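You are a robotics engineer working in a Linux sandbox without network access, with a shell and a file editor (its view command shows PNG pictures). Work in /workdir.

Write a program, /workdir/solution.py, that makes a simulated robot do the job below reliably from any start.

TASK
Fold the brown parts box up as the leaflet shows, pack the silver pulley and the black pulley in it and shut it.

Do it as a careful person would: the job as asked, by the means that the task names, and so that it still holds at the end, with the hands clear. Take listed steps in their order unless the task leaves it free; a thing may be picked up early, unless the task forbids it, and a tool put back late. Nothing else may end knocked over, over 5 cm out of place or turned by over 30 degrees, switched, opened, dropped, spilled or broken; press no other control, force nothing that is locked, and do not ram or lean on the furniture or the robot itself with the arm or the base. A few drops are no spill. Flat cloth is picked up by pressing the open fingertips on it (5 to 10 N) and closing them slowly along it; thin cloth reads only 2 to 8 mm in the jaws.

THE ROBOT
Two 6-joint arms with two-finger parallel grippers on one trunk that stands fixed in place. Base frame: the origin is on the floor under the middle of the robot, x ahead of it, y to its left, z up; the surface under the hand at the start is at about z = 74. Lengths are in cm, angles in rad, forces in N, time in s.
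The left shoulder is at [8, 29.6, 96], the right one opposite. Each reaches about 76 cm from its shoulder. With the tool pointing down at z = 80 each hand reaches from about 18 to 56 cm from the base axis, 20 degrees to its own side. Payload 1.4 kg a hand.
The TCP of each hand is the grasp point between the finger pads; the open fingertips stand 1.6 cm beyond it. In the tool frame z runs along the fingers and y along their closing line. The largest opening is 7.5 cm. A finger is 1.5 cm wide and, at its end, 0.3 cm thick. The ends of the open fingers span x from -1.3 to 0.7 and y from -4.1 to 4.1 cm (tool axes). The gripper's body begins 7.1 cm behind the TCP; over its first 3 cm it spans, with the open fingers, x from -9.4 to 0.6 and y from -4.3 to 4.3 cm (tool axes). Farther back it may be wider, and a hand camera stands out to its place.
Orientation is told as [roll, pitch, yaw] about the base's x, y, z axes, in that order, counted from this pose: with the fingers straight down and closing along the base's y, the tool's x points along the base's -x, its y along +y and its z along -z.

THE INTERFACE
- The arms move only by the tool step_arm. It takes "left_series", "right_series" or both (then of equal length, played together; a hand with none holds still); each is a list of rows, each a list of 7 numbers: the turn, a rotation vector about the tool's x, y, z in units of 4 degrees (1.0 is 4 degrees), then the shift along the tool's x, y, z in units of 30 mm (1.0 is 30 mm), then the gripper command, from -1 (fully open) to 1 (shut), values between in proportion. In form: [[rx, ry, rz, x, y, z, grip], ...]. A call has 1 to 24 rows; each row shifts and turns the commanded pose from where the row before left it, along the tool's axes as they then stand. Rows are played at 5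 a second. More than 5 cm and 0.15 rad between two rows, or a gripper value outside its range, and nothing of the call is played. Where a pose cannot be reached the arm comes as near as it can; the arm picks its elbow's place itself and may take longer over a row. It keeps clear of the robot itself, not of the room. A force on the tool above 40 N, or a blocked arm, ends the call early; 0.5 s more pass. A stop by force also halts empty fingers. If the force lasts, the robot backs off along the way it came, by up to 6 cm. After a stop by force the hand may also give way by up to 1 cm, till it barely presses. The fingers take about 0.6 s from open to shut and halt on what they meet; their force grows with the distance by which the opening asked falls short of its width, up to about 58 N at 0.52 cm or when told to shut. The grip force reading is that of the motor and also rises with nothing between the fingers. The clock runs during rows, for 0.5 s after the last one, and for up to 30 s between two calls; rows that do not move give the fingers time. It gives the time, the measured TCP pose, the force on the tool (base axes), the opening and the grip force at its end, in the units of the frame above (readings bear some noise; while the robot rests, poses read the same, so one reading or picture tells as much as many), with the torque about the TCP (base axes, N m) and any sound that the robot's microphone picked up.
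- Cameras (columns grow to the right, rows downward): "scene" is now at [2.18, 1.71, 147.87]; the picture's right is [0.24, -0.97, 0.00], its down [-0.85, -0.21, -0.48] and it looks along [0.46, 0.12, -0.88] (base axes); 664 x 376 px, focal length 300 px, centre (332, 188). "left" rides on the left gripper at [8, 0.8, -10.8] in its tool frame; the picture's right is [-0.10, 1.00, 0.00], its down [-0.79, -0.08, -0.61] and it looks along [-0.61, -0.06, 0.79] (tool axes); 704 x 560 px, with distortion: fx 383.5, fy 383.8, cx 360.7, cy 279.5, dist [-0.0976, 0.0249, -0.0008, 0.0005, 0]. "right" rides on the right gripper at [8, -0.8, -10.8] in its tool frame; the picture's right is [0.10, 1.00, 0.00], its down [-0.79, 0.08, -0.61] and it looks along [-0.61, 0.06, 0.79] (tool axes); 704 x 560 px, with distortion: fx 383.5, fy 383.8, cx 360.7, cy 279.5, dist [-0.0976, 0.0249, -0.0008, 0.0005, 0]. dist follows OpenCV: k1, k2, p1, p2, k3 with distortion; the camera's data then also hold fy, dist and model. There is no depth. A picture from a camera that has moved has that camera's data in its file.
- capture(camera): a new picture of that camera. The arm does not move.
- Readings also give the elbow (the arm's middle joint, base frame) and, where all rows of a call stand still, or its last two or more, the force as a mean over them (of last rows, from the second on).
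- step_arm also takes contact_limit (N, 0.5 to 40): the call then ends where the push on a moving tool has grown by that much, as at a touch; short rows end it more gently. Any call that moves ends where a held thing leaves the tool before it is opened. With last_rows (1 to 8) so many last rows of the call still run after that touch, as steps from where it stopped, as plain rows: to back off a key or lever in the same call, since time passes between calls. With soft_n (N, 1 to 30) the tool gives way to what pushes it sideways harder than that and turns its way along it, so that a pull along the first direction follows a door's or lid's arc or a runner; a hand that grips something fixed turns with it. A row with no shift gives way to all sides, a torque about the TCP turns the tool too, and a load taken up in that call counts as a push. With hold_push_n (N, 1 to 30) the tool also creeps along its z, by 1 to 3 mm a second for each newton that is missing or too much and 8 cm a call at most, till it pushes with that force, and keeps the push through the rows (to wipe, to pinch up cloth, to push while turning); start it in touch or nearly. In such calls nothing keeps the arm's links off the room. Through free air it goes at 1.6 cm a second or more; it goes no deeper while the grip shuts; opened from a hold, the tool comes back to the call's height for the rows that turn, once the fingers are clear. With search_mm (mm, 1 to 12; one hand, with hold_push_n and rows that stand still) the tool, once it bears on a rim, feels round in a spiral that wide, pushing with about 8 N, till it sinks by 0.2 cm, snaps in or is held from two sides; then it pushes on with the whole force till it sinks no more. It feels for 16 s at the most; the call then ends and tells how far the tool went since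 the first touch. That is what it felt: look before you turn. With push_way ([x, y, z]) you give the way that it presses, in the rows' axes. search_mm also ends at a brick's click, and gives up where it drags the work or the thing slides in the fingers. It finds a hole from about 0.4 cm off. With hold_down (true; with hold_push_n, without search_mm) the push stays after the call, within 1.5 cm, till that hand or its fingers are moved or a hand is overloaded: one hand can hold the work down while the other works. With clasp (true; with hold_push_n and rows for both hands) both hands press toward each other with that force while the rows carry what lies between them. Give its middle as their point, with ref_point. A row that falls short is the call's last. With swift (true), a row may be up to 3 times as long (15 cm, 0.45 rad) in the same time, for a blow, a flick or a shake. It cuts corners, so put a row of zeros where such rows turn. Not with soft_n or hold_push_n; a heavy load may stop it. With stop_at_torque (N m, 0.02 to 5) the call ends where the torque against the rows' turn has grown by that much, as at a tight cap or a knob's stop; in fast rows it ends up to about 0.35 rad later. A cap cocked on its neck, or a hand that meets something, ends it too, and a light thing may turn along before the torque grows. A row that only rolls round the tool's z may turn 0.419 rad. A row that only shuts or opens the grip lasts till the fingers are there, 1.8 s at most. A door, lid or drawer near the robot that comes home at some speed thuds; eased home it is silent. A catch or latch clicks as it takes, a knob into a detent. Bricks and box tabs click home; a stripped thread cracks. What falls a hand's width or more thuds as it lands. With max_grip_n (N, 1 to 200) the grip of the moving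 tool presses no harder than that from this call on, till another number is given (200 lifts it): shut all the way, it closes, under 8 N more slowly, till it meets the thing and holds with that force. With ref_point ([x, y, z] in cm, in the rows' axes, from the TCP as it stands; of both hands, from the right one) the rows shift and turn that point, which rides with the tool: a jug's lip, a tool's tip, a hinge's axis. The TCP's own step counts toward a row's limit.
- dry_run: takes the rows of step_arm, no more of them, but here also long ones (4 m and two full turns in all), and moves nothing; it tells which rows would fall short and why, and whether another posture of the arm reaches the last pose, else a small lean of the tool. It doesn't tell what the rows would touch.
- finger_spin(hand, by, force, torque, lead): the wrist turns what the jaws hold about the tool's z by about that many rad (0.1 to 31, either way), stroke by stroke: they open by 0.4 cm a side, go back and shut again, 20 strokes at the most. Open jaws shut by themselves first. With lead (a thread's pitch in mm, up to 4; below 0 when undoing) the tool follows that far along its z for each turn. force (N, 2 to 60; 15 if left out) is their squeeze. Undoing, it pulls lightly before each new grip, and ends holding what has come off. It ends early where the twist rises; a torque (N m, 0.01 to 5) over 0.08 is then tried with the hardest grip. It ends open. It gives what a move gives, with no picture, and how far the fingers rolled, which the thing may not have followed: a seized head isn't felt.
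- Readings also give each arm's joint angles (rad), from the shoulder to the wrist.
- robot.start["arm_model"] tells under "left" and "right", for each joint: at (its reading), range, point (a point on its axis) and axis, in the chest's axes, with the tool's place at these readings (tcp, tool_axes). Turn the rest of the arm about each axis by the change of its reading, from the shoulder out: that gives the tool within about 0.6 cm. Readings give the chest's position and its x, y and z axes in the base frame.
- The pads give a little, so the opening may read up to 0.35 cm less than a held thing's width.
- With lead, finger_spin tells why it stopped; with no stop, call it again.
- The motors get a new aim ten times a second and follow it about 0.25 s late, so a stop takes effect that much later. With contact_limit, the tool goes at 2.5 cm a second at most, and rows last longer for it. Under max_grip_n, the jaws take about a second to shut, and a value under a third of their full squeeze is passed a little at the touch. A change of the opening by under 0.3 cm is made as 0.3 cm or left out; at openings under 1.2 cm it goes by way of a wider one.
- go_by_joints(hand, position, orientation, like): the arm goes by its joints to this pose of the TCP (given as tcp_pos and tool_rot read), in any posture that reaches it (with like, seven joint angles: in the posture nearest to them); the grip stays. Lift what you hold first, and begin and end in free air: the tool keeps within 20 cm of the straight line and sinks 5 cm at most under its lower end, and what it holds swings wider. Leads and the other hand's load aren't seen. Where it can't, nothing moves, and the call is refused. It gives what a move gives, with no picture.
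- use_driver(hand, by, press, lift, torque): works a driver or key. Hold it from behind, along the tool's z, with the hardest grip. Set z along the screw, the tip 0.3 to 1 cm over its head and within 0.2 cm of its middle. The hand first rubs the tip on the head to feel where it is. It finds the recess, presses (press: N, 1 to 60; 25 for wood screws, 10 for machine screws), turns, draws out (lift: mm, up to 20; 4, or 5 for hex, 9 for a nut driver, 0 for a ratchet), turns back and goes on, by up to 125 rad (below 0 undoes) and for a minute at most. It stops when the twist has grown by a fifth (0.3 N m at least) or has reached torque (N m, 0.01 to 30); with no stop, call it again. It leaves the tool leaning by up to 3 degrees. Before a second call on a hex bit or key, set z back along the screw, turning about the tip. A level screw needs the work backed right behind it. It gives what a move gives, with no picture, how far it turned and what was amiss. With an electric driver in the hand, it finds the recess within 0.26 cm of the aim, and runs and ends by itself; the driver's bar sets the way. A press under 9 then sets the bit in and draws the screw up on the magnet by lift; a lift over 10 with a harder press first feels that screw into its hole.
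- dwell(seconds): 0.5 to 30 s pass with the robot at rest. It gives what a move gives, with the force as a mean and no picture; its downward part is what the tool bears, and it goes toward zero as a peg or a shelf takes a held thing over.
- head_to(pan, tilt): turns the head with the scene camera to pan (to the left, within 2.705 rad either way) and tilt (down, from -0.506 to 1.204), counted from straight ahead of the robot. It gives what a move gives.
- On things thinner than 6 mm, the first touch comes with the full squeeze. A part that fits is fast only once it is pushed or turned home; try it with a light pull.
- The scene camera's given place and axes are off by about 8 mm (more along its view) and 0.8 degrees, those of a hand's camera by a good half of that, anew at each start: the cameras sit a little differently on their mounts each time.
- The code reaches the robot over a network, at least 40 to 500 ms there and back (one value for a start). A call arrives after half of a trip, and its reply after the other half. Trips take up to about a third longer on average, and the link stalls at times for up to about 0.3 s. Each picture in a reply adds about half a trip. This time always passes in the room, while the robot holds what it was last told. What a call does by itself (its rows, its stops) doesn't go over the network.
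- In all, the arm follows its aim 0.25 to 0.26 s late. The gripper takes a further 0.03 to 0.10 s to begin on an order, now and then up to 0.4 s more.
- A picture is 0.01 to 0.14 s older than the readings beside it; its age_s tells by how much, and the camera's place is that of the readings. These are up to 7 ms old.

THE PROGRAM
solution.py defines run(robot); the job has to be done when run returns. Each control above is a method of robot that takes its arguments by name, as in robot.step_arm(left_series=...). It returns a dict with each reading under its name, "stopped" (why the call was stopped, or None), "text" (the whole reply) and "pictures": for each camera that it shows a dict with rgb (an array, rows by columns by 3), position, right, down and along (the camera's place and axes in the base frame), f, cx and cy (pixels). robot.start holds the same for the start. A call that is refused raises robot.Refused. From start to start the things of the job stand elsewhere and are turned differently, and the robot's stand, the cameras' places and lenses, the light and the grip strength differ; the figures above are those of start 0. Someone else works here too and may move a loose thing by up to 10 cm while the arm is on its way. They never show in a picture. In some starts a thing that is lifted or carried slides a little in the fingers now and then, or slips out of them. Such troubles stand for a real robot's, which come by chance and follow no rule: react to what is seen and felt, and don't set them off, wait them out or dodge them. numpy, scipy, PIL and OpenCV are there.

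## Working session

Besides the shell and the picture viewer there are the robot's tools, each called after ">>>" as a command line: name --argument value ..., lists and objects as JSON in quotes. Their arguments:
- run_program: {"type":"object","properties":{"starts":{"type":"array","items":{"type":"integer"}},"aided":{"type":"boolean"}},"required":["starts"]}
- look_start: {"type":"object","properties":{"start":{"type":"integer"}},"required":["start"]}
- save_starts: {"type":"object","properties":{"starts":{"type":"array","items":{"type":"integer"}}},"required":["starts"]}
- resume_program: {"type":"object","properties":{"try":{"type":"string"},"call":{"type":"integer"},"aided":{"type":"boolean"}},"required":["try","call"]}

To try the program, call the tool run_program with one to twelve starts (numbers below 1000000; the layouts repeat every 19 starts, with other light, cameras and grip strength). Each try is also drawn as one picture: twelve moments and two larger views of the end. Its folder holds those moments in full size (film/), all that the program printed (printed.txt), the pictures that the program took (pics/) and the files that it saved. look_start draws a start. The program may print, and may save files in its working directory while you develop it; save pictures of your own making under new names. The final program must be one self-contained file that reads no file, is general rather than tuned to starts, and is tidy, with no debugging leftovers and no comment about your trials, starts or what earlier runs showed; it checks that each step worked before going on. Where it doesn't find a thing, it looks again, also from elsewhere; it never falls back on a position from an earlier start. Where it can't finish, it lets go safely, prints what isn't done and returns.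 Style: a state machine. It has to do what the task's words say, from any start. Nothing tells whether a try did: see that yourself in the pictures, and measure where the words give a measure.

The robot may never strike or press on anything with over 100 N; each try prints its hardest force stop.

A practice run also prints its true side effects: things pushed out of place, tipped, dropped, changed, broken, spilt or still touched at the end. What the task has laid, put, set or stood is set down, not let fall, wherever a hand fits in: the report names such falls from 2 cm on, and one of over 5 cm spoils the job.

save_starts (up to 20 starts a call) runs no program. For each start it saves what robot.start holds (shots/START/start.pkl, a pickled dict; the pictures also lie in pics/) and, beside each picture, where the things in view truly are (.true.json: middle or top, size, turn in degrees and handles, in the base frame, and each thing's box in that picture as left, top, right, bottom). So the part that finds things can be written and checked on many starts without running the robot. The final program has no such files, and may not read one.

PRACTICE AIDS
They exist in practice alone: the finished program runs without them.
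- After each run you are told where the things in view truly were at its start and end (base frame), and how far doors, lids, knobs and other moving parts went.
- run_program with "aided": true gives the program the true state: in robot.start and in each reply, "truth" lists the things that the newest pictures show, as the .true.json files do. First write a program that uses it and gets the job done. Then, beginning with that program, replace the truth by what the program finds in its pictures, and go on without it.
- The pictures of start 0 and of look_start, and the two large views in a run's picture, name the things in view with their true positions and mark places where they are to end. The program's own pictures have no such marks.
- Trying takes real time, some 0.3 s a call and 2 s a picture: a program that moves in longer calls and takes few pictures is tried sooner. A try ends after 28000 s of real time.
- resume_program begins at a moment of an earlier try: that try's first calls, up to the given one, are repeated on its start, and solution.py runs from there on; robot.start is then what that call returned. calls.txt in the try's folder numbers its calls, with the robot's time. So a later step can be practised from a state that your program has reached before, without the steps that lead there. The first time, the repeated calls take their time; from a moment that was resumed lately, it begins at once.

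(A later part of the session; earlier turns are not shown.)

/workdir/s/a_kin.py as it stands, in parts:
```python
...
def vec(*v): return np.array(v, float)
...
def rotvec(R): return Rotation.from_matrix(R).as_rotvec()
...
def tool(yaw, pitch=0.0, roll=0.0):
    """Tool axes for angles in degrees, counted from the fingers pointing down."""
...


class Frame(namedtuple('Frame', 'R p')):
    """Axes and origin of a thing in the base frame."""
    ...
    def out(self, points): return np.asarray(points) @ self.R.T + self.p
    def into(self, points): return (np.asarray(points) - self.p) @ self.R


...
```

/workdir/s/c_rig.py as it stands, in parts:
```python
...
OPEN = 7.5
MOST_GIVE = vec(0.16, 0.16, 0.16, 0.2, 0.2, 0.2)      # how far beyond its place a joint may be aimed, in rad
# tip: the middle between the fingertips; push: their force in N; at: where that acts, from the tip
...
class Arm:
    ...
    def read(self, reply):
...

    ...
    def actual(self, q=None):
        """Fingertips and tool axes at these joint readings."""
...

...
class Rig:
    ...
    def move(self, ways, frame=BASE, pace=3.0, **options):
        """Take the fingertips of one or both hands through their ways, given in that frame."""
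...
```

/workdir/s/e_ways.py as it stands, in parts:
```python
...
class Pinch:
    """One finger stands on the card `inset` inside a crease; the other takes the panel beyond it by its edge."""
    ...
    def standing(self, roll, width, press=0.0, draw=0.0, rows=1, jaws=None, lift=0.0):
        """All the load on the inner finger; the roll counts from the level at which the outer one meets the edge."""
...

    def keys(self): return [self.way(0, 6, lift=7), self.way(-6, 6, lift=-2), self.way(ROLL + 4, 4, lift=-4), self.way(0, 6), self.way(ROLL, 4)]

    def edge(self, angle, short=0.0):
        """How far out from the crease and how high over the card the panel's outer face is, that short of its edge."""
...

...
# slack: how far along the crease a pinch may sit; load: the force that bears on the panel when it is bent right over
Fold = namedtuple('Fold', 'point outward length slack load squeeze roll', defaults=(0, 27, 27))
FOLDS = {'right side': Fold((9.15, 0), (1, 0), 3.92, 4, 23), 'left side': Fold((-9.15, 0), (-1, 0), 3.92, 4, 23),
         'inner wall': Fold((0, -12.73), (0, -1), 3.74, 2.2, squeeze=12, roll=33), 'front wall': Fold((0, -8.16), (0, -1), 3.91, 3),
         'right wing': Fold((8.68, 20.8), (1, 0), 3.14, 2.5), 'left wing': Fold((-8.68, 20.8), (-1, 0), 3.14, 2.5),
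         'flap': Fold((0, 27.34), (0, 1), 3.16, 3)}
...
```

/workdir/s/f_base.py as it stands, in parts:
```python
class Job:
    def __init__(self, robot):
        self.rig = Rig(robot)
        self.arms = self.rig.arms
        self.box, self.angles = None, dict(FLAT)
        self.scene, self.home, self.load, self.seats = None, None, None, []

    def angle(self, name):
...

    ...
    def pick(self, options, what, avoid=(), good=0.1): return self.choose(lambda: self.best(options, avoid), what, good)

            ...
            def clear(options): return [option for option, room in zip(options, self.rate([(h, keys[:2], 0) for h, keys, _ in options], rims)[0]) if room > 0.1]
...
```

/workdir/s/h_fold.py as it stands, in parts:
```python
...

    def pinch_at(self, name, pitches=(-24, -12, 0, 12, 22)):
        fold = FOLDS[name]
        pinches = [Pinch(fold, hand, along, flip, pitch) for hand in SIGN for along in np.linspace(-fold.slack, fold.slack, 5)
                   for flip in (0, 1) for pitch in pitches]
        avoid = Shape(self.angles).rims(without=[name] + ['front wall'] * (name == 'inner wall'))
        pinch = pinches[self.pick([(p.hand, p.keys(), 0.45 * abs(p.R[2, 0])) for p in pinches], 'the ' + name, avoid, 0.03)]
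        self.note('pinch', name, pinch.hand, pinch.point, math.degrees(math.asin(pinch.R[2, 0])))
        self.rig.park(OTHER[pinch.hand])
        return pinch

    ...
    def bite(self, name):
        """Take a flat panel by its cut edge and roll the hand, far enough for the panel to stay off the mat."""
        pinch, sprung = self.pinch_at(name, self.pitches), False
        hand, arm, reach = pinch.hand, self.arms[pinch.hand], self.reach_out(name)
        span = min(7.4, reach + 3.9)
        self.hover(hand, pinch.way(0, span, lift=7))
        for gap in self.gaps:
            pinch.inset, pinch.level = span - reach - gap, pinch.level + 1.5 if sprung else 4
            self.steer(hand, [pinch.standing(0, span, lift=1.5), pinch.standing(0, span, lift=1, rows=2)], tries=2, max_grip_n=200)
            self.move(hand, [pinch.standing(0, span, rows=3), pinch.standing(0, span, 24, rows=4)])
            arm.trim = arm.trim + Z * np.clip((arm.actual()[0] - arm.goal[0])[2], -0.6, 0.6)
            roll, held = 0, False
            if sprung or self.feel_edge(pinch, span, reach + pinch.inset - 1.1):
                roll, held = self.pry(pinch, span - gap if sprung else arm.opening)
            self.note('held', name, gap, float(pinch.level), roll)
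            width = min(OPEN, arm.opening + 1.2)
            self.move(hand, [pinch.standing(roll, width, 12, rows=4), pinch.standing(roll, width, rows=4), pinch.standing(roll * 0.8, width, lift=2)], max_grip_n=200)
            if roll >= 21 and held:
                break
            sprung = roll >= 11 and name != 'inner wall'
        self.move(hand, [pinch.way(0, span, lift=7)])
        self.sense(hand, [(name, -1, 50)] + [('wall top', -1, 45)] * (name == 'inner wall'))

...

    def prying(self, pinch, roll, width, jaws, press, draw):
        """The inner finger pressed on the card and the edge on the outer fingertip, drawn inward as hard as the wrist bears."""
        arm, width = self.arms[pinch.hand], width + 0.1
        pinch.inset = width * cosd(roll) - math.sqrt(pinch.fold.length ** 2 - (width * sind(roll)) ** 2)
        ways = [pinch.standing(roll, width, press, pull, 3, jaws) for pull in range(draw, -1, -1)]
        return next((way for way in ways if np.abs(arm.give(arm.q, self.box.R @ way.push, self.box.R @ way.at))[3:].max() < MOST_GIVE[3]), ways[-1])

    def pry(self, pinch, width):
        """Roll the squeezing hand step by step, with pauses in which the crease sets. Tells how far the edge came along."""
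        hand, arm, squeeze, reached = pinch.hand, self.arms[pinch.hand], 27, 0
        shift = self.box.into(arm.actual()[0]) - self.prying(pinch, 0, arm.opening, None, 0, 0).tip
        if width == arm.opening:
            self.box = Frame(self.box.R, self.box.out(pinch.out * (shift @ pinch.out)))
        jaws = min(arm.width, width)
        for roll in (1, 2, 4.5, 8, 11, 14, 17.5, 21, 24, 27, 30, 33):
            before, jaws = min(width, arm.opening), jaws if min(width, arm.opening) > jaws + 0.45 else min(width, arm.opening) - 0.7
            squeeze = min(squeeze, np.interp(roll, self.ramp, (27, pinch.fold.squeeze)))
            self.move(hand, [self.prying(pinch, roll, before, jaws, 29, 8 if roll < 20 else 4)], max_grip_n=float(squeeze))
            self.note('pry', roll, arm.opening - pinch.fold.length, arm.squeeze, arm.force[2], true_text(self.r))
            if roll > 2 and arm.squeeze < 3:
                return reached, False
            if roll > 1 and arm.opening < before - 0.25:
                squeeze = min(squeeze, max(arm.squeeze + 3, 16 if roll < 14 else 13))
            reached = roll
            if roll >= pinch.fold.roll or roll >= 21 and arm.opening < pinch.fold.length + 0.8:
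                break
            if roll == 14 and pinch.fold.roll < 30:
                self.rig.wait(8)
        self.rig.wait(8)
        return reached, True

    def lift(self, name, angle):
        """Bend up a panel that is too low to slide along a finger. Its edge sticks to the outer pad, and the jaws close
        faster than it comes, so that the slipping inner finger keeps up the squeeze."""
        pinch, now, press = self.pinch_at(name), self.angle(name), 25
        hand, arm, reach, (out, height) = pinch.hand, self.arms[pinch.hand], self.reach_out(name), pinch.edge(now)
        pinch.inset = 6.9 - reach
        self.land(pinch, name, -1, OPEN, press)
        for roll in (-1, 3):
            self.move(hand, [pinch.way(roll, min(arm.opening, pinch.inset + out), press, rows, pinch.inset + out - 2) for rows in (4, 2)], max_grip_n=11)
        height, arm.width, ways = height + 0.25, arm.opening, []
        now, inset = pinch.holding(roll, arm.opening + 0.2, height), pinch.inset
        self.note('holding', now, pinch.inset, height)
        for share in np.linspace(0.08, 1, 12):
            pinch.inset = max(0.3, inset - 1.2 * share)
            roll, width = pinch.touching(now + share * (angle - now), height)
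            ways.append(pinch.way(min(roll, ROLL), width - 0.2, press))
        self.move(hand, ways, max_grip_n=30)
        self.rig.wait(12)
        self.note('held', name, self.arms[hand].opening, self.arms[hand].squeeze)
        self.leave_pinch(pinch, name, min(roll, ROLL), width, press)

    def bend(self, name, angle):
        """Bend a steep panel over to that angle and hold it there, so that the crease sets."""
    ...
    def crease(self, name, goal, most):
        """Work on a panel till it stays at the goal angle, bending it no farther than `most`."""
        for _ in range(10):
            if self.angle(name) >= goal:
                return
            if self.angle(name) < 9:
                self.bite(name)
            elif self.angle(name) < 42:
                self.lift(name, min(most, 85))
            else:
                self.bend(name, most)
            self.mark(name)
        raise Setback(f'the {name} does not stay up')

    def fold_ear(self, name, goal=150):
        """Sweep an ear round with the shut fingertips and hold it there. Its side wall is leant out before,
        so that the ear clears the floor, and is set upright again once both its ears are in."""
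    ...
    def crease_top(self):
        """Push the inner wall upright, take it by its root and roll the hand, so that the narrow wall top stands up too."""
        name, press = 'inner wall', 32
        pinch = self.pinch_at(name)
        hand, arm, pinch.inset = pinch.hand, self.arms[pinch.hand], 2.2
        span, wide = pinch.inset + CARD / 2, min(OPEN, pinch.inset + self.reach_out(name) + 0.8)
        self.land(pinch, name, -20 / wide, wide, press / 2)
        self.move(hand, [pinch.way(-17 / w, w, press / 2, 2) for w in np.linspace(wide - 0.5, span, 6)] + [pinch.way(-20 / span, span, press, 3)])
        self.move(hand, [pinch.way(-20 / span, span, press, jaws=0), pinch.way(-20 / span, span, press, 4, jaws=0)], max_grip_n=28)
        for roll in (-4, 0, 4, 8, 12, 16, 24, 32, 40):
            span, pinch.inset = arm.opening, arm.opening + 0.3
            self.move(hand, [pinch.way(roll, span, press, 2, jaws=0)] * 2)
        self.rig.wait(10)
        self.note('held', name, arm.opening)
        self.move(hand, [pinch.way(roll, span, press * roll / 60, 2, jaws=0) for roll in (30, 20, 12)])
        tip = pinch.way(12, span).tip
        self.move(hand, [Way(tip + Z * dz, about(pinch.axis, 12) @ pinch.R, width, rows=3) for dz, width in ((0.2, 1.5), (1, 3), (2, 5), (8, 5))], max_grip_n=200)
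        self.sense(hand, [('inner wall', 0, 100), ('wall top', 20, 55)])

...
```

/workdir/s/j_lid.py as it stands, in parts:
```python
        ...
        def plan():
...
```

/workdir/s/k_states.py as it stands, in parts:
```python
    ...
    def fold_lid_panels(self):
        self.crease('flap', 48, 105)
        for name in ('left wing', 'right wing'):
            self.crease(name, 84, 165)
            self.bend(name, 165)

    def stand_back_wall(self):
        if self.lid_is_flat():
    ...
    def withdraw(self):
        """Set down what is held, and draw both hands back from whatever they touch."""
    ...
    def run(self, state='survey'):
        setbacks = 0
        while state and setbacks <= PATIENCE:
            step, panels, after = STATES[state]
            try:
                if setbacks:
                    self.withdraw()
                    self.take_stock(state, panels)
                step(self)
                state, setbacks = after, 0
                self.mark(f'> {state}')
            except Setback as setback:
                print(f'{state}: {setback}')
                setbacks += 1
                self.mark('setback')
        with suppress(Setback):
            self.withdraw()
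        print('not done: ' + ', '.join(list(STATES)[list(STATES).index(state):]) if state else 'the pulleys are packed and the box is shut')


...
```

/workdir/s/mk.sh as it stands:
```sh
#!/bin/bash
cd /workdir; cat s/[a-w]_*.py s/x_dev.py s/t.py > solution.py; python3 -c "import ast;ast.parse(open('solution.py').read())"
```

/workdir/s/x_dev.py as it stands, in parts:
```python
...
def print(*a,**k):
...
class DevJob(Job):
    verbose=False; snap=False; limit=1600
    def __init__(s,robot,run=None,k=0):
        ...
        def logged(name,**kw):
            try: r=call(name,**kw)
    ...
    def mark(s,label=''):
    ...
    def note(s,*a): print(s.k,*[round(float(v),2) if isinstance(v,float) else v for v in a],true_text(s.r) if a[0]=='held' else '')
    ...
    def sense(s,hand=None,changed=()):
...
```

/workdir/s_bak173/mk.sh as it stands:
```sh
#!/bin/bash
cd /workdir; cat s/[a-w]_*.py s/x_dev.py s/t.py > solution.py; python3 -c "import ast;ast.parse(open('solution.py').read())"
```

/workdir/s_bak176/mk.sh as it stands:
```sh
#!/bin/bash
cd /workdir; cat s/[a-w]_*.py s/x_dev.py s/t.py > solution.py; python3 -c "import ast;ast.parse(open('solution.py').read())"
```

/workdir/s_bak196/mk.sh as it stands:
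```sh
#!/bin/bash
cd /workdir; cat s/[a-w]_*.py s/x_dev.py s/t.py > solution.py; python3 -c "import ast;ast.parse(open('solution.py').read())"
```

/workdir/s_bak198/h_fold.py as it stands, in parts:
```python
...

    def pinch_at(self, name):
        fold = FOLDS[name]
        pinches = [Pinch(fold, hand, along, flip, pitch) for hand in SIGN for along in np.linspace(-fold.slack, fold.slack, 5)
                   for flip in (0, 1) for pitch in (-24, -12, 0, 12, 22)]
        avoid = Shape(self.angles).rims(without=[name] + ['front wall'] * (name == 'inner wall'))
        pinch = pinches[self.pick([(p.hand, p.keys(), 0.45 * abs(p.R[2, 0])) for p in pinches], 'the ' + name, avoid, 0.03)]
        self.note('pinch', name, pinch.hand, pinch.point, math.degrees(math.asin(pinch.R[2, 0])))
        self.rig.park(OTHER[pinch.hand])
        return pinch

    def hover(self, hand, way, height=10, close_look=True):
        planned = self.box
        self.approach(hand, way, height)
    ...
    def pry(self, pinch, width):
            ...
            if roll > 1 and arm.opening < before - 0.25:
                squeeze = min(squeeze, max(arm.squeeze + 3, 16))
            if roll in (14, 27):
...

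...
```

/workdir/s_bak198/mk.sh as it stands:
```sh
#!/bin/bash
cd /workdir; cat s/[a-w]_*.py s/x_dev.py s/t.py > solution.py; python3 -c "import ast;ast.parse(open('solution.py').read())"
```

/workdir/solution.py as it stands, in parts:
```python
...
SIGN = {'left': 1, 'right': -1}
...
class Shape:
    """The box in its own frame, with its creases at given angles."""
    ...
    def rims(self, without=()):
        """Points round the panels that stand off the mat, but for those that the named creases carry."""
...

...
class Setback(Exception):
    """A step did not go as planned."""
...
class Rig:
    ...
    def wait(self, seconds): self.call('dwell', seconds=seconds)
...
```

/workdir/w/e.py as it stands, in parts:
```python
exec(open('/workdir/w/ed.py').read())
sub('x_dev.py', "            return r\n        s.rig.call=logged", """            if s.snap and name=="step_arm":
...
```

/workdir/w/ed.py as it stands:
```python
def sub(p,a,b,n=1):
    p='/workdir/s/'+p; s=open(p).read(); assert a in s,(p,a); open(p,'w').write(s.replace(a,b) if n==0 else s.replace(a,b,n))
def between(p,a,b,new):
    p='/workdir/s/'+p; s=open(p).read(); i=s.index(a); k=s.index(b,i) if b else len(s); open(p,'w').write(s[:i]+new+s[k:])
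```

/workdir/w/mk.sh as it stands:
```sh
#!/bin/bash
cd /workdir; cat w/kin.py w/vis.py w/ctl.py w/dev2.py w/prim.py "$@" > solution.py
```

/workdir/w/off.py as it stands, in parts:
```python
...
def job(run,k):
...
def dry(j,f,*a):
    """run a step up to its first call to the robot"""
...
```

```bash
cd /workdir; cat > s/t.py <<'EOF'


PATIENCE=3
class T(DevJob):
    def choose(s,plan,what,good=0): print('worth',plan()[0]); return plan()[1]
    def feel_edge(self, pinch, span, narrow):
        hand, arm = pinch.hand, self.arms[pinch.hand]
        for pinch.level in np.arange(1, -7, -1.3):
            self.move(hand, [pinch.standing(0, width, 24, rows=rows) for width, rows in ((span, 2), (narrow, 3), (narrow, 2))], max_grip_n=12)
            if arm.squeeze > 8 and arm.opening > narrow + 0.3:
                break
        else:
            return False
        width = arm.opening; out='catch %.1f w%.2f'%(pinch.level,width)
        self.move(hand, [self.prying(pinch, 0, width, width + 0.4, 27, 0)], max_grip_n=200)
        pinch.level -= self.deep
        self.move(hand, [self.prying(pinch, 0, width, width + 0.4, 29, 4)])
        for _ in range(2):
            self.move(hand, [self.prying(pinch, 0, width, width - 0.7, 29, 8)._replace(rows=5)], max_grip_n=self.cap)
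            out+=' | w%.2f g%.0f e%.1f'%(arm.opening,arm.squeeze,math.degrees(rotvec(arm.actual()[1]@arm.goal[1].T)@self.box.R@pinch.axis))
        print(out,self.deep,self.cap)
        return True
def run(robot):
    j=T(robot,'176_start24',164); j.trust=True
    sg=1 if tool(0,10)[2,0]>0 else -1
    j.gaps=(0.7,); j.ramp=(11,14)
    for n,p in (('right side',-3),('left side',-3),('right wing',-3),('left wing',-3)):
      for j.deep,j.cap in ((5,22),(3.5,22),(6.5,18)):
        if j.angle(n)>3: break
        try:
            FOLDS[n]=FOLDS[n]._replace(squeeze=15)
            j.pitches=(p*sg,); j.bite(n); j.mark(n)
        except Setback as e:
            print('FAIL',e); j.withdraw(); j.sense()
EOF
sh s/mk.sh
```

```text
(no output)
```

>>> resume_program --try "176_start24" --call 164 --aided true

```text
start 24: the program ran to its end; ended at 888 s after 190 calls; force stops 0; side effects: none; picture: runs/201_start24/film.png
truly, at the start (base frame, cm): brown parts box middle [40.6, 9.6, 74.1], turned -15.0 degrees; silver pulley middle [52.7, -13.5, 75.3], turned 71.0 degrees; brown parts box inside top [40.6, 9.7, 74.3], turned -15.0 degrees; black pulley middle [32.7, -10.7, 75.3], turned -24.0 degrees; brown parts box left side middle [29.9, 12.5, 74.1], turned to 0.0 degrees (shut 90.0, open 0.0); brown parts box left back ear middle [32.6, 22.2, 74.1], turned to 0.0 degrees (shut 90.0, open 0.0); brown parts box back wall middle [43.3, 19.3, 74.1], turned to -0.0 degrees (shut 90.0, open 0.0); brown parts box left lid wing middle [36.1, 31.5, 74.1], turned to 0.0 degrees (shut 90.0, open 0.0); brown parts box lid middle [45.8, 28.6, 74.1], turned to 0.0 degrees (shut 90.0, open 0.0); brown parts box left front ear middle [27.2, 2.6, 74.1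], turned to 0.0 degrees (shut 90.0, open 0.0); brown parts box front wall middle [37.9, -0.2, 74.1], turned to -0.0 degrees (shut 90.0, open 0.0); brown parts box right side middle [51.3, 6.6, 74.1], turned to 0.0 degrees (shut 90.0, open 0.0); brown parts box right back ear middle [54.0, 16.3, 74.1], turned to 0.0 degrees (shut 90.0, open 0.0); brown parts box wall top middle [37.3, -2.4, 74.1], turned to 0.0 degrees (shut 90.0, open 0.0); brown parts box inner wall middle [36.7, -4.6, 74.1], turned to 0.0 degrees (shut 90.0, open 0.0); brown parts box right lid wing middle [55.7, 26.1, 74.1], turned to 0.0 degrees (shut 90.0, open 0.0)
truly, at the end (base frame, cm): brown parts box middle [42.0, 9.1, 74.2], turned -8.0 degrees; silver pulley middle [29.4, -24.0, 75.3], turned 71.0 degrees; brown parts box inside top [42.0, 9.3, 74.3], turned -8.0 degrees; black pulley middle [41.1, -23.9, 75.3], turned -24.0 degrees; brown parts box left lid wing middle [34.7, 30.3, 74.6], turned to 19.1 degrees (shut 90.0, open 0.0); brown parts box left back ear middle [32.4, 20.6, 74.4], turned to 0.0 degrees (shut 90.0, open 0.0); brown parts box lid middle [44.7, 28.6, 74.1], turned to 0.1 degrees (shut 90.0, open 0.0); brown parts box back wall middle [43.4, 19.1, 74.2], turned to -0.1 degrees (shut 90.0, open 0.0); brown parts box lid flap middle [45.9, 37.7, 74.2], turned to 0.1 degrees (shut 90.0, open 0.0); brown parts box left side middle [31.0, 10.6, 74.4], turned to 7.5 degrees (shut 90.0, open 0.0); brown parts box right lid wing middle [54.7, 27.5, 74.5], turned to 12.7 degrees (shut 90.0, open 0.0); brown parts box right back ear middle [54.3, 17.5, 74.5], turned to 0.9 degrees (shut 90.0, open 0.0); brown parts box right side middle [53.0, 7.6, 74.4], turned to 8.0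 degrees (shut 90.0, open 0.0); brown parts box left front ear middle [29.6, 0.5, 74.4], turned to 0.1 degrees (shut 90.0, open 0.0); brown parts box front wall middle [40.6, -0.9, 74.2], turned to 0.0 degrees (shut 90.0, open 0.0); brown parts box wall top middle [40.3, -3.2, 74.2], turned to -0.0 degrees (shut 90.0, open 0.0)
truly, parts that move: brown parts box left side turns from 90 (shut) to 0 (open) degrees: 0 at the start, 0 to 24.3 on the way, 7.5 at the end; brown parts box left back ear turns from 90 (shut) to 0 (open) degrees: 0 at the start, 0 to 0 on the way, 0 at the end; brown parts box back wall turns from 90 (shut) to 0 (open) degrees: -0 at the start, -0.1 to -0 on the way, -0.1 at the end; brown parts box left lid wing turns from 90 (shut) to 0 (open) degrees: 0 at the start, 0 to 39.7 on the way, 19.1 at the end; brown parts box lid turns from 90 (shut) to 0 (open) degrees: 0 at the start, 0 to 0.1 on the way, 0.1 at the end; brown parts box left front ear turns from 90 (shut) to 0 (open) degrees: 0 at the start, 0 to 0.1 on the way, 0.1 at the end; brown parts box front wall turns from 90 (shut) to 0 (open) degrees: -0 at the start, -0 to 0.1 on the way, 0 at the end; brown parts box right side turns from 90 (shut) to 0 (open) degrees: 0 at the start, -0.1 to 22.4 on the way, 8 at the end
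```

```bash
cd /workdir; N=$(ls runs | tail -1); python3 w/pry.py ${N%%_*} | cut -c1-300; grep -E "catch|FAIL" runs/$N/log.txt
```

```text
== 201_start24
164 RS side left [9.15 4. 0.3 ] -3.0
    0.7 -6.8 0 | 0 
    MARK 181 rest 0
181 RS side left [9.15 4. 0.3 ] -3.0
    0.7 -6.4 21 | 22  1:0/1.2/g0/24 2:0/0.7/g14/24 4.5:3/0.7/g13/24 8:7/0.7/g12/25 11:11/0.7/g12/23 14:14/0.7/g10/24 17.5:18/0.6/g16/25 21:22/0.6/g14/25
   LAG 208 left 0.067 [-7.  1.  0.] [0. 0. 0.]
    MARK 210 rest 8
210 LS side left [-9.15 -4. 0.3 ] -3.0
    0.7 -6.6 24 | 7  1:0/1.5/g1/27 2:0/1.0/g10/26 4.5:2/1.0/g17/25 8:6/1.0/g16/27 11:10/1.0/g14/24 14:14/0.9/g14/25 17.5:18/0.9/g12/23 21:21/0.8/g10/26 24:24/0.8/g15/23 27:7/0.5/g0/22
    MARK 238 rest 7
238 RW ing left [ 8.68 22.05 0.3 ] -3.0
    0.7 -6.8 0 | 0 
    MARK 256 rest 0
256 RW wing left [ 8.68 18.3 0.3 ] -3.0
   NOTE 277 stopped in row 3 (left hand): the arm was blocked (hand on something outside); the commanded pose is now the measured one (array([ 0.16,  0.9 ,  1.43,  0.61,  1.51, -1.59]), array([ 0.15, 
   LAG 277 left 0.125 [ 2. -1.  0.] [ -7.   1. -29.]
FAIL the move was cut short (stopped in row 3 (left hand): the arm was blocked (hand on something outside); the commanded pose is now the measured one)
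281 RW wing left [ 8.68 18.3 0.3 ] -3.0
   NOTE 300 stopped in row 3 (left hand): the arm was blocked (hand on something outside); the commanded pose is now the measured one (array([ 0.15,  0.89,  1.45,  0.61,  1.51, -1.58]), array([ 0.14, 
   LAG 300 left 0.116 [ 1. -0.  2.] [ -7.   1. -29.]
FAIL the move was cut short (stopped in row 3 (left hand): the arm was blocked (hand on something outside); the commanded pose is now the measured one)
304 LW wing left [-8.68 18.3 0.3 ] -3.0
    0.7 -5.3 11 | 0  1:2/1.8/g13/24 2:3/1.5/g23/24 4.5:6/1.5/g22/24 8:12/1.2/g20/23 11:16/1.2/g19/25 14:20/1.2/g17/24 1:8/1.8/g0/22 2:8/1.6/g20/23 4.5:13/1.3/g12/22 8:18/1.3/g16/23 11:22/1.2/g14/23 14:27/1.2/g12/22 1:0/1.8/g1/27 2:0/1.2/g7/26 4.5:2/1.2/g14/26 8:7/1.2/g13/24 11:11/1.2/g12/21 14:0/0.5
    MARK 326 rest 0
326 LW wing left [-8.68 18.3 0.3 ] -3.0
    0.7 -5.1 27 | 40  1:0/2.3/g13/24 2:2/2.0/g22/26 4.5:5/2.0/g21/25 8:10/2.0/g22/26 11:16/2.0/g23/25 14:21/1.9/g15/23 17.5:27/1.8/g17/24 21:33/1.8/g12/23 24:37/1.2/g8/22 27:40/1.1/g9/23
    MARK 354 rest 19
catch -2.9 w6.44 | w5.92 g0 e1.5 | w5.92 g0 e1.5 3.5 22
catch -1.6 w6.83 | w6.08 g0 e3.2 | w6.08 g0 e3.2 5 22
catch -1.6 w6.29 | w5.49 g0 e0.4 | w5.49 g0 e0.4 3.5 22
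FAIL the move was cut short (stopped in row 3 (left hand): the arm was blocked (hand on something outside); the commanded pose is now the measured one)
catch 1.0 w6.38 | w5.75 g0 e0.4 | w5.75 g0 e0.4 6.5 18
FAIL the move was cut short (stopped in row 3 (left hand): the arm was blocked (hand on something outside); the commanded pose is now the measured one)
catch -0.3 w6.28 | w5.63 g0 e2.5 | w5.63 g0 e2.5 5 22
catch -1.6 w6.58 | w5.93 g1 e2.5 | w5.93 g1 e2.5 3.5 22
```

```bash
cd /workdir; grep NOTE runs/201*/log.txt | cut -c130-400; cat > /tmp/e1.py <<'EOF'
exec(open('/workdir/w/ed.py').read())
between('h_fold.py',"    def feel_edge(","    def prying(",'''    def feel_edge(self, pinch, span, narrow):
        """Lower the outer finger little by little till the closing jaws meet the edge. Then stand it on the mat,
        and roll back till the inner finger bears again. Tells whether the jaws hold the edge."""
        hand, arm = pinch.hand, self.arms[pinch.hand]
        for pinch.level in np.arange(1, -7, -1.3):
            self.move(hand, [pinch.standing(0, width, 24, rows=rows) for width, rows in ((span, 2), (narrow, 3), (narrow, 2))], max_grip_n=12)
            if arm.squeeze > 8 and arm.opening > narrow + 0.3:
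                break
        else:
            return False
        width, caught = arm.opening, pinch.level
        self.box = Frame(self.box.R, self.box.out(pinch.out * ((self.box.into(arm.actual()[0]) - self.prying(pinch, 0, width, None, 0, 0).tip) @ pinch.out)))
        self.move(hand, [self.prying(pinch, 0, width, width + 0.35, 27, 0)], max_grip_n=200)
        for i in range(5):
            pinch.level = caught - 4 + 0.8 * i
            self.move(hand, [self.prying(pinch, 0, width, jaws, 29, 5) for jaws in (width + 0.35, width - 0.5 - 0.15 * i, width - 0.5 - 0.15 * i)], max_grip_n=22)
            self.note('catch', float(pinch.level), width, arm.opening, arm.squeeze)
            if arm.squeeze > 6:
                break
        return True

''')
sub('h_fold.py',"""        shift = self.box.into(arm.actual()[0]) - self.prying(pinch, 0, arm.opening, None, 0, 0).tip
        if width == arm.opening:
            self.box = Frame(self.box.R, self.box.out(pinch.out * (shift @ pinch.out)))
""","")
sub('c_rig.py',"vec(0.16, 0.16, 0.16,","vec(0.15, 0.15, 0.15,")
EOF
python3 /tmp/e1.py; cat > s/t.py <<'EOF'


PATIENCE=3
class T(DevJob):
    def choose(s,plan,what,good=0): print('worth',plan()[0]); return plan()[1]
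def run(robot):
    j=T(robot,'176_start24',164); j.trust=True
    sg=1 if tool(0,10)[2,0]>0 else -1
    j.gaps=(1.0,); j.ramp=(11,14)
    for n,p in (('right side',-3),('left side',-3),('right wing',-3),('left wing',-3)):
      for k in range(2):
        if j.angle(n)>3: break
        try:
            FOLDS[n]=FOLDS[n]._replace(squeeze=14)
            j.pitches=(p*sg,); j.bite(n); j.mark(n)
        except Setback as e:
            print('FAIL',e); j.withdraw(); j.sense()
EOF
sh s/mk.sh
```

```text
 one (array([ 0.16,  0.9 ,  1.43,  0.61,  1.51, -1.59]), array([ 0.15,  1.04,  1.54,  0.83,  1.42, -1.56]), array([ -6.86,   1.23, -29.01]))
 one (array([ 0.15,  0.89,  1.45,  0.61,  1.51, -1.58]), array([ 0.14,  1.02,  1.56,  0.84,  1.42, -1.55]), array([ -6.94,   1.12, -28.99]))
```

>>> resume_program --try "176_start24" --call 164 --aided true

```text
start 24: the program ran to its end; ended at 769 s after 130 calls; force stops 0; side effects: none; picture: runs/202_start24/film.png
truly, at the start (base frame, cm): brown parts box middle [40.6, 9.6, 74.1], turned -15.0 degrees; silver pulley middle [52.7, -13.5, 75.3], turned 71.0 degrees; brown parts box inside top [40.6, 9.7, 74.3], turned -15.0 degrees; black pulley middle [32.7, -10.7, 75.3], turned -24.0 degrees; brown parts box left side middle [29.9, 12.5, 74.1], turned to 0.0 degrees (shut 90.0, open 0.0); brown parts box left back ear middle [32.6, 22.2, 74.1], turned to 0.0 degrees (shut 90.0, open 0.0); brown parts box back wall middle [43.3, 19.3, 74.1], turned to -0.0 degrees (shut 90.0, open 0.0); brown parts box left lid wing middle [36.1, 31.5, 74.1], turned to 0.0 degrees (shut 90.0, open 0.0); brown parts box lid middle [45.8, 28.6, 74.1], turned to 0.0 degrees (shut 90.0, open 0.0); brown parts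 box left front ear middle [27.2, 2.6, 74.1], turned to 0.0 degrees (shut 90.0, open 0.0); brown parts box front wall middle [37.9, -0.2, 74.1], turned to -0.0 degrees (shut 90.0, open 0.0); brown parts box right side middle [51.3, 6.6, 74.1], turned to 0.0 degrees (shut 90.0, open 0.0); brown parts box right back ear middle [54.0, 16.3, 74.1], turned to 0.0 degrees (shut 90.0, open 0.0); brown parts box wall top middle [37.3, -2.4, 74.1], turned to 0.0 degrees (shut 90.0, open 0.0); brown parts box inner wall middle [36.7, -4.6, 74.1], turned to 0.0 degrees (shut 90.0, open 0.0); brown parts box right lid wing middle [55.7, 26.1, 74.1], turned to 0.0 degrees (shut 90.0, open 0.0)
truly, at the end (base frame, cm): brown parts box middle [41.5, 9.3, 74.2], turned -10.0 degrees; silver pulley middle [29.4, -24.0, 75.3], turned 71.0 degrees; brown parts box inside top [41.5, 9.5, 74.3], turned -10.0 degrees; black pulley middle [41.1, -23.9, 75.3], turned -24.0 degrees; brown parts box left lid wing middle [34.9, 30.7, 74.7], turned to 23.4 degrees (shut 90.0, open 0.0); brown parts box left back ear middle [32.3, 21.0, 74.7], turned to 0.1 degrees (shut 90.0, open 0.0); brown parts box lid middle [44.7, 28.7, 74.1], turned to 0.0 degrees (shut 90.0, open 0.0); brown parts box back wall middle [43.2, 19.3, 74.2], turned to -0.0 degrees (shut 90.0, open 0.0); brown parts box lid flap middle [46.3, 37.8, 74.2], turned to 0.1 degrees (shut 90.0, open 0.0); brown parts box left side middle [30.6, 11.1, 74.7], turned to 16.6 degrees (shut 90.0, open 0.0); brown parts box right lid wing middle [54.8, 27.3, 74.2], turned to 3.8 degrees (shut 90.0, open 0.0); brown parts box right back ear middle [54.1, 17.4, 74.4], turned to 0.9 degrees (shut 90.0, open 0.0); brown parts box right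 side middle [52.4, 7.5, 74.3], turned to 5.2 degrees (shut 90.0, open 0.0); brown parts box left front ear middle [28.9, 1.0, 74.7], turned to 0.2 degrees (shut 90.0, open 0.0); brown parts box front wall middle [39.8, -0.7, 74.2], turned to 0.0 degrees (shut 90.0, open 0.0); brown parts box wall top middle [39.4, -3.0, 74.2], turned to -0.0 degrees (shut 90.0, open 0.0)
truly, parts that move: brown parts box left side turns from 90 (shut) to 0 (open) degrees: 0 at the start, 0 to 35.5 on the way, 16.6 at the end; brown parts box left back ear turns from 90 (shut) to 0 (open) degrees: 0 at the start, 0 to 0.1 on the way, 0.1 at the end; brown parts box back wall turns from 90 (shut) to 0 (open) degrees: -0 at the start, -0.1 to 0.1 on the way, -0 at the end; brown parts box left lid wing turns from 90 (shut) to 0 (open) degrees: 0 at the start, 0 to 46.3 on the way, 23.4 at the end; brown parts box lid turns from 90 (shut) to 0 (open) degrees: 0 at the start, -0.1 to 0.1 on the way, 0 at the end; brown parts box left front ear turns from 90 (shut) to 0 (open) degrees: 0 at the start, 0 to 0.2 on the way, 0.2 at the end; brown parts box front wall turns from 90 (shut) to 0 (open) degrees: -0 at the start, -0 to 0.1 on the way, 0 at the end; brown parts box right side turns from 90 (shut) to 0 (open) degrees: 0 at the start, -0.1 to 20.5 on the way, 5.2 at the end
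```

```bash
cd /workdir; N=$(ls runs | tail -1); python3 w/pry.py ${N%%_*} | cut -c1-300; grep -E "catch|FAIL" runs/$N/log.txt
```

```text
== 202_start24
164 RS side left [9.15 4. 0.3 ] -3.0
    1.0 -6.8 0 | 0 
    MARK 181 rest 0
181 RS side left [9.15 4. 0.3 ] -3.0
    1.0 -4.5 17.5 | 5  1:0/1.3/g22/22 2:0/1.0/g22/23 4.5:4/1.0/g21/24 8:9/0.9/g21/23 11:13/0.9/g21/24 14:16/0.9/g11/23 17.5:20/0.9/g11/23 21:5/0.2/g0/25
    MARK 210 rest 5
210 LS side left [-9.15 -4. 0.3 ] -3.0
    1.0 -4.0 27 | 35  1:0/2.0/g16/25 2:0/1.6/g22/24 4.5:3/1.6/g21/26 8:8/1.6/g22/26 11:13/1.6/g21/25 14:17/1.6/g10/22 17.5:22/1.5/g11/22 21:27/1.4/g10/26 24:31/1.4/g11/23 27:36/1.3/g10/23
    MARK 239 rest 17
239 RW wing left [ 8.68 18.3 0.3 ] -3.0
    1.0 -3.2 11 | 4  1:2/2.2/g13/23 2:4/1.9/g21/24 4.5:8/1.9/g21/24 8:13/1.9/g22/22 11:19/1.8/g20/25 14:4/1.2/g0/22
    MARK 264 rest 4
264 LW wing left [-8.68 18.3 0.3 ] -3.0
    1.0 -4.0 27 | 46  1:0/2.3/g24/27 2:0/2.3/g24/27 4.5:5/2.2/g23/26 8:12/2.2/g26/24 11:17/2.1/g23/23 14:24/2.1/g11/24 17.5:30/2.0/g10/24 21:37/1.9/g11/25 24:42/1.8/g10/25 27:46/1.4/g7/21
    MARK 294 rest 23
194 catch -6.9 6.31 5.72 0.0 
195 catch -6.1 6.31 5.69 0.1 
196 catch -5.3 6.31 5.49 0.1 
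197 catch -4.5 6.31 5.56 13.3 
221 catch -5.6 6.8 6.31 0.1 
222 catch -4.8 6.8 6.16 0.2 
223 catch -4.0 6.8 6.31 13.1 
251 catch -5.6 6.14 5.62 0.0 
252 catch -4.8 6.14 5.63 4.0 
253 catch -4.0 6.14 5.4 2.2 
254 catch -3.2 6.14 5.93 21.2 
276 catch -5.6 6.31 5.75 0.1 
277 catch -4.8 6.31 5.63 0.0 
278 catch -4.0 6.31 5.68 10.2 
```

```bash
cd /workdir; cat > /tmp/e1.py <<'EOF'
exec(open('/workdir/w/ed.py').read())
between('h_fold.py',"    def pinch_at(","        self.note('pinch'",'''    def pinch_at(self, name):
        """The pinch that the arms take best, and which is unlike those that have just been tried in vain."""
        fold = FOLDS[name]
        kinds = list(product(SIGN, np.linspace(-fold.slack, fold.slack, 5), (0, 1), (-24, -12, -3, 4, 12, 22)))

        def penalty(hand, along, _, pitch):
            # A little under 0, the fingers stand on the corners of their pads.
            return 0.008 * abs(pitch + 3) + 0.02 * (pitch > 0) + sum(0.02 * (kind[0] == hand) * ((kind[1] == along) + (kind[3] == pitch)) for kind in self.tried)
        avoid = Shape(self.angles).rims(without=[name] + ['front wall'] * (name == 'inner wall'))
        self.tried.append(kinds[self.pick([(kind[0], Pinch(fold, *kind).keys(), penalty(*kind)) for kind in kinds], 'the ' + name, avoid, 0.02)])
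        pinch = Pinch(fold, *self.tried[-1])
''')
sub('h_fold.py',"self.pinch_at(name, self.pitches)","self.pinch_at(name)")
sub('h_fold.py',"for gap in self.gaps:","for gap in (0.9, 1.2, 0.6, 1.5, 0.8):")
sub('h_fold.py',"np.interp(roll, self.ramp, (27, pinch.fold.squeeze))","np.interp(roll, (8, 14), (27, 14))")
sub('h_fold.py',"max(arm.squeeze + 3, 16 if roll < 14 else 13)","max(arm.squeeze + 3, 16)")
sub('h_fold.py',"            if roll == 14 and pinch.fold.roll < 30:\n                self.rig.wait(8)\n","            if roll == 11:\n                self.rig.wait(5)\n")
sub('e_ways.py',"slack load squeeze roll', defaults=(0, 27, 27))","slack load roll', defaults=(0, 27))")
sub('e_ways.py',"squeeze=12, roll=33","roll=33")
sub('h_fold.py',"np.interp(roll, (8, 14), (27, 14))","np.interp(roll, (8, 14), (27, 13))")
between('h_fold.py',"        for _ in range(10):\n            if self.angle(name) >= goal:","        raise Setback(f'the {name} does not stay up')",'''        for _ in range(10):
            before = self.angle(name)
            if before >= goal - 2.5 * min(len(self.tried), 3) * (before > 42):
                return self.tried.clear()
            if before < 9:
                self.bite(name)
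            elif before < 42:
                self.lift(name, min(most, 85))
            else:
                self.bend(name, most)
            if self.angle(name) > before + 4:
                self.tried.clear()
            self.mark(name)
''')
sub('h_fold.py',"        self.sense(hand, [('inner wall', 0, 100), ('wall top', 20, 55)])","        self.sense(hand, [('inner wall', 0, 100), ('wall top', 20, 55)])")
sub('f_base.py',"self.load, self.seats = None, None, None, []","self.load, self.seats, self.tried = None, None, None, [], []")
sub('k_states.py',"""                state, setbacks = after, 0
""","""                state, setbacks, self.tried = after, 0, []
""")
sub('k_states.py',"""            self.bend(name, 165)
""","""            self.bend(name, 165)
            self.tried.clear()
""")
sub('x_dev.py',"limit=1600","limit=1900")
EOF
python3 /tmp/e1.py; cat > s/t.py <<'EOF'


PATIENCE=3
def run(robot):
    try: DevJob(robot).run()
    except SystemExit as e: print(e)
EOF
sh s/mk.sh; python3 -m pyflakes solution.py 2>/dev/null | head; sed -n '/def bite/,/def lift/p' s/h_fold.py; cat w/off.py | head -50
```

```text
    def bite(self, name):
        """Take a flat panel by its cut edge and roll the hand, far enough for the panel to stay off the mat."""
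        pinch, sprung = self.pinch_at(name), False
        hand, arm, reach = pinch.hand, self.arms[pinch.hand], self.reach_out(name)
        span = min(7.4, reach + 3.9)
        self.hover(hand, pinch.way(0, span, lift=7))
        for gap in (0.9, 1.2, 0.6, 1.5, 0.8):
            pinch.inset, pinch.level = span - reach - gap, pinch.level + 1.5 if sprung else 4
            self.steer(hand, [pinch.standing(0, span, lift=1.5), pinch.standing(0, span, lift=1, rows=2)], tries=2, max_grip_n=200)
            self.move(hand, [pinch.standing(0, span, rows=3), pinch.standing(0, span, 24, rows=4)])
            arm.trim = arm.trim + Z * np.clip((arm.actual()[0] - arm.goal[0])[2], -0.6, 0.6)
            roll, held = 0, False
            if sprung or self.feel_edge(pinch, span, reach + pinch.inset - 1.1):
                roll, held = self.pry(pinch, span - gap if sprung else arm.opening)
            self.note('held', name, gap, float(pinch.level), roll)
            width = min(OPEN, arm.opening + 1.2)
            self.move(hand, [pinch.standing(roll, width, 12, rows=4), pinch.standing(roll, width, rows=4), pinch.standing(roll * 0.8, width, lift=2)], max_grip_n=200)
            if roll >= 21 and held:
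                break
            sprung = roll >= 11 and name != 'inner wall'
        self.move(hand, [pinch.way(0, span, lift=7)])
        self.sense(hand, [(name, -1, 50)] + [('wall top', -1, 45)] * (name == 'inner wall'))

    def feel_edge(self, pinch, span, narrow):
        """Lower the outer finger little by little till the closing jaws meet the edge. Then stand it on the mat,
        and roll back till the inner finger bears again. Tells whether the jaws hold the edge."""
        hand, arm = pinch.hand, self.arms[pinch.hand]
        for pinch.level in np.arange(1, -7, -1.3):
            self.move(hand, [pinch.standing(0, width, 24, rows=rows) for width, rows in ((span, 2), (narrow, 3), (narrow, 2))], max_grip_n=12)
            if arm.squeeze > 8 and arm.opening > narrow + 0.3:
                break
        else:
            return False
        width, caught = arm.opening, pinch.level
        self.box = Frame(self.box.R, self.box.out(pinch.out * ((self.box.into(arm.actual()[0]) - self.prying(pinch, 0, width, None, 0, 0).tip) @ pinch.out)))
        self.move(hand, [self.prying(pinch, 0, width, width + 0.35, 27, 0)], max_grip_n=200)
        for i in range(5):
            pinch.level = caught - 4 + 0.8 * i
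            self.move(hand, [self.prying(pinch, 0, width, jaws, 29, 5) for jaws in (width + 0.35, width - 0.5 - 0.15 * i, width - 0.5 - 0.15 * i)], max_grip_n=22)
            self.note('catch', float(pinch.level), width, arm.opening, arm.squeeze)
            if arm.squeeze > 6:
                break
        return True

    def prying(self, pinch, roll, width, jaws, press, draw):
        """The inner finger pressed on the card and the edge on the outer fingertip, drawn inward as hard as the wrist bears."""
        arm, width = self.arms[pinch.hand], width + 0.1
        pinch.inset = width * cosd(roll) - math.sqrt(pinch.fold.length ** 2 - (width * sind(roll)) ** 2)
        ways = [pinch.standing(roll, width, press, pull, 3, jaws) for pull in range(draw, -1, -1)]
        return next((way for way in ways if np.abs(arm.give(arm.q, self.box.R @ way.push, self.box.R @ way.at))[3:].max() < MOST_GIVE[3]), ways[-1])

    def pry(self, pinch, width):
        """Roll the squeezing hand step by step, with pauses in which the crease sets. Tells how far the edge came along."""
        hand, arm, squeeze, reached = pinch.hand, self.arms[pinch.hand], 27, 0
        jaws = min(arm.width, width)
        for roll in (1, 2, 4.5, 8, 11, 14, 17.5, 21, 24, 27, 30, 33):
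            before, jaws = min(width, arm.opening), jaws if min(width, arm.opening) > jaws + 0.45 else min(width, arm.opening) - 0.7
            squeeze = min(squeeze, np.interp(roll, (8, 14), (27, 13)))
            self.move(hand, [self.prying(pinch, roll, before, jaws, 29, 8 if roll < 20 else 4)], max_grip_n=float(squeeze))
            self.note('pry', roll, arm.opening - pinch.fold.length, arm.squeeze, arm.force[2], true_text(self.r))
            if roll > 2 and arm.squeeze < 3:
                return reached, False
            if roll > 1 and arm.opening < before - 0.25:
                squeeze = min(squeeze, max(arm.squeeze + 3, 16))
            reached = roll
            if roll >= pinch.fold.roll or roll >= 21 and arm.opening < pinch.fold.length + 0.8:
                break
            if roll == 11:
                self.rig.wait(5)
        self.rig.wait(8)
        return reached, True

    def lift(self, name, angle):
OFFLINE=1
import sys,glob,pickle,time
src=''.join(open(f).read() for f in sorted(glob.glob('/workdir/s/[a-x]_*.py')))
exec(src)
def loadv(f):
    d=unplain(pickle.load(open(f,'rb'))); p=d['pic']
    cam=d['eye'] or Frame(np.array([p['right'],p['down'],p['along']]).T,p['position'])
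    return View(p,cam,d['box']),d
def draw(v,angles,sc=1):
    im=cv2.resize(v.rgb,None,fx=sc,fy=sc,interpolation=cv2.INTER_CUBIC); sh=Shape(angles); e=v.edges(sh)
    if not len(e.panel): return im
    _,st,cl=v.answers(e,2 if v.close else 1)
    for p,s,c,b,g in zip(e.pixels,st.max(1),cl,e.bare,e.sign):
        col=(0,0,255) if not c else (255,0,0) if s<0.035 else (0,255,0) if b else (255,255,0) if g==1 else (0,255,255) if g<0 else (255,255,255)
        cv2.circle(im,tuple(np.round(((p+.5)*sc-.5)*16).astype(int).tolist()),int(14 if sc==1 else 20),col,-1,cv2.LINE_AA,4)
    return im
def mont(ims,cols,out='/workdir/w/a.png'):
    H=max(i.shape[0] for i in ims);W=max(i.shape[1] for i in ims); o=np.zeros((H*((len(ims)+cols-1)//cols),W*cols,3),'u1')
    for k,i in enumerate(ims): o[k//cols*H:k//cols*H+i.shape[0],k%cols*W:k%cols*W+i.shape[1]]=i
    cv2.imwrite(out,o[...,::-1])
def ang(A): return ' '.join(f'{SHORT[k]}={A[k]:.1f}' for k in A if abs(A[k])>1.5)
def loads(f):
    d=unplain(pickle.load(open(f,'rb'))); box=d['before'][0].flat()
    return [View(r['pic'],r['eye'],box) for r in d['raw']],d
class Fake:
    class Refused(Exception): pass
    def __init__(s): s.start=pickle.load(open('/workdir/shots/6/start.pkl','rb'))
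def job(run,k):
    j=DevJob(Fake(),run,k); return j
class Stop(Exception): pass
def dry(j,f,*a):
    """run a step up to its first call to the robot"""
    def stop(*a,**k): raise Stop()
    j.rig.call=stop; j.rig.park=stop; box=j.box; t=time.time()
    j.drag=lambda g: setattr(j,'box',g)
    try: getattr(j,f)(*a)
    except Stop: pass
    except Setback as e: print('SETBACK',e)
    print('  %.1fs'%(time.time()-t)); j.box=box
def table(j,f,*a,xs=(33,36,39,42,45,48),ys=(-2,2,6,10,14),yaw=0):
    print(f,a,'yaw',yaw)
    for y in ys:
        row=[]
        for x in xs:
            j.box=Frame.on_table(x,y,yaw)
            def ch(plan,what,good=0): row.append(plan()[0]); raise Stop
            j.choose=ch
            try: getattr(j,f)(*a)
            except Stop: pass
        print(y,np.array(row).round(2))
```

```bash
cd /workdir; cat > /tmp/e1.py <<'EOF'
exec(open('/workdir/w/ed.py').read())
sub('h_fold.py',"max() < MOST_GIVE[3])","max() < 0.85 * MOST_GIVE[3])")
sub('c_rig.py',"vec(0.15, 0.15, 0.15,","vec(0.16, 0.16, 0.16,")
EOF
python3 /tmp/e1.py; sh s/mk.sh; cat > /tmp/o.py <<'EOF'
exec(open('/workdir/w/off.py').read())
j=job('176_start24',164)
for n in FOLDS: dry(j,'pinch_at',n); j.tried.clear()
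EOF
python3 /tmp/o.py
```

```text
164 worth the right side 0.22 
164 pinch right side left [9.15 4.   0.3 ] -3.0 
  0.0s
164 worth the left side 0.06 
164 pinch left side left [-9.15  4.    0.3 ] 4.0 
  0.0s
164 worth the inner wall 0.22 
164 pinch inner wall left [  2.2  -12.73   0.3 ] -3.0 
  0.0s
164 worth the front wall 0.22 
164 pinch front wall left [ 3.   -8.16  0.3 ] -3.0 
  0.0s
164 worth the right wing 0.22 
164 pinch right wing left [ 8.68 23.3   0.3 ] -3.0 
  0.0s
164 relocate the left wing 0.02 (array([40.,  8.]), 0.0) 0.19 
164 worth the left wing 0.2 
164 pinch left wing left [-8.68 20.8   0.3 ] -3.0 
  0.3s
164 worth the flap 0.22 
164 pinch flap left [-3.   27.34  0.3 ] -3.0 
  0.0s
```

```bash
cd /workdir; sed -i "s/for kind in kinds\], 'the ' + name, avoid, 0.02)/for kind in kinds], 'the ' + name, avoid, 0.09)/" s/h_fold.py; sh s/mk.sh; python3 /tmp/o.py | grep -v "s$"
```

```text
164 worth the right side 0.22 
164 pinch right side left [9.15 4.   0.3 ] -3.0 
164 relocate the left side 0.06 (array([40.,  8.]), 0.0) 0.13 
164 worth the left side 0.13 
164 pinch left side left [-9.15  4.    0.3 ] -12.0 
164 worth the inner wall 0.22 
164 pinch inner wall left [  2.2  -12.73   0.3 ] -3.0 
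164 worth the front wall 0.22 
164 pinch front wall left [ 3.   -8.16  0.3 ] -3.0 
164 worth the right wing 0.22 
164 pinch right wing left [ 8.68 23.3   0.3 ] -3.0 
164 relocate the left wing 0.02 (array([40.,  8.]), 0.0) 0.19 
164 worth the left wing 0.2 
164 pinch left wing left [-8.68 20.8   0.3 ] -3.0 
164 worth the flap 0.22 
164 pinch flap left [-3.   27.34  0.3 ] -3.0 
```

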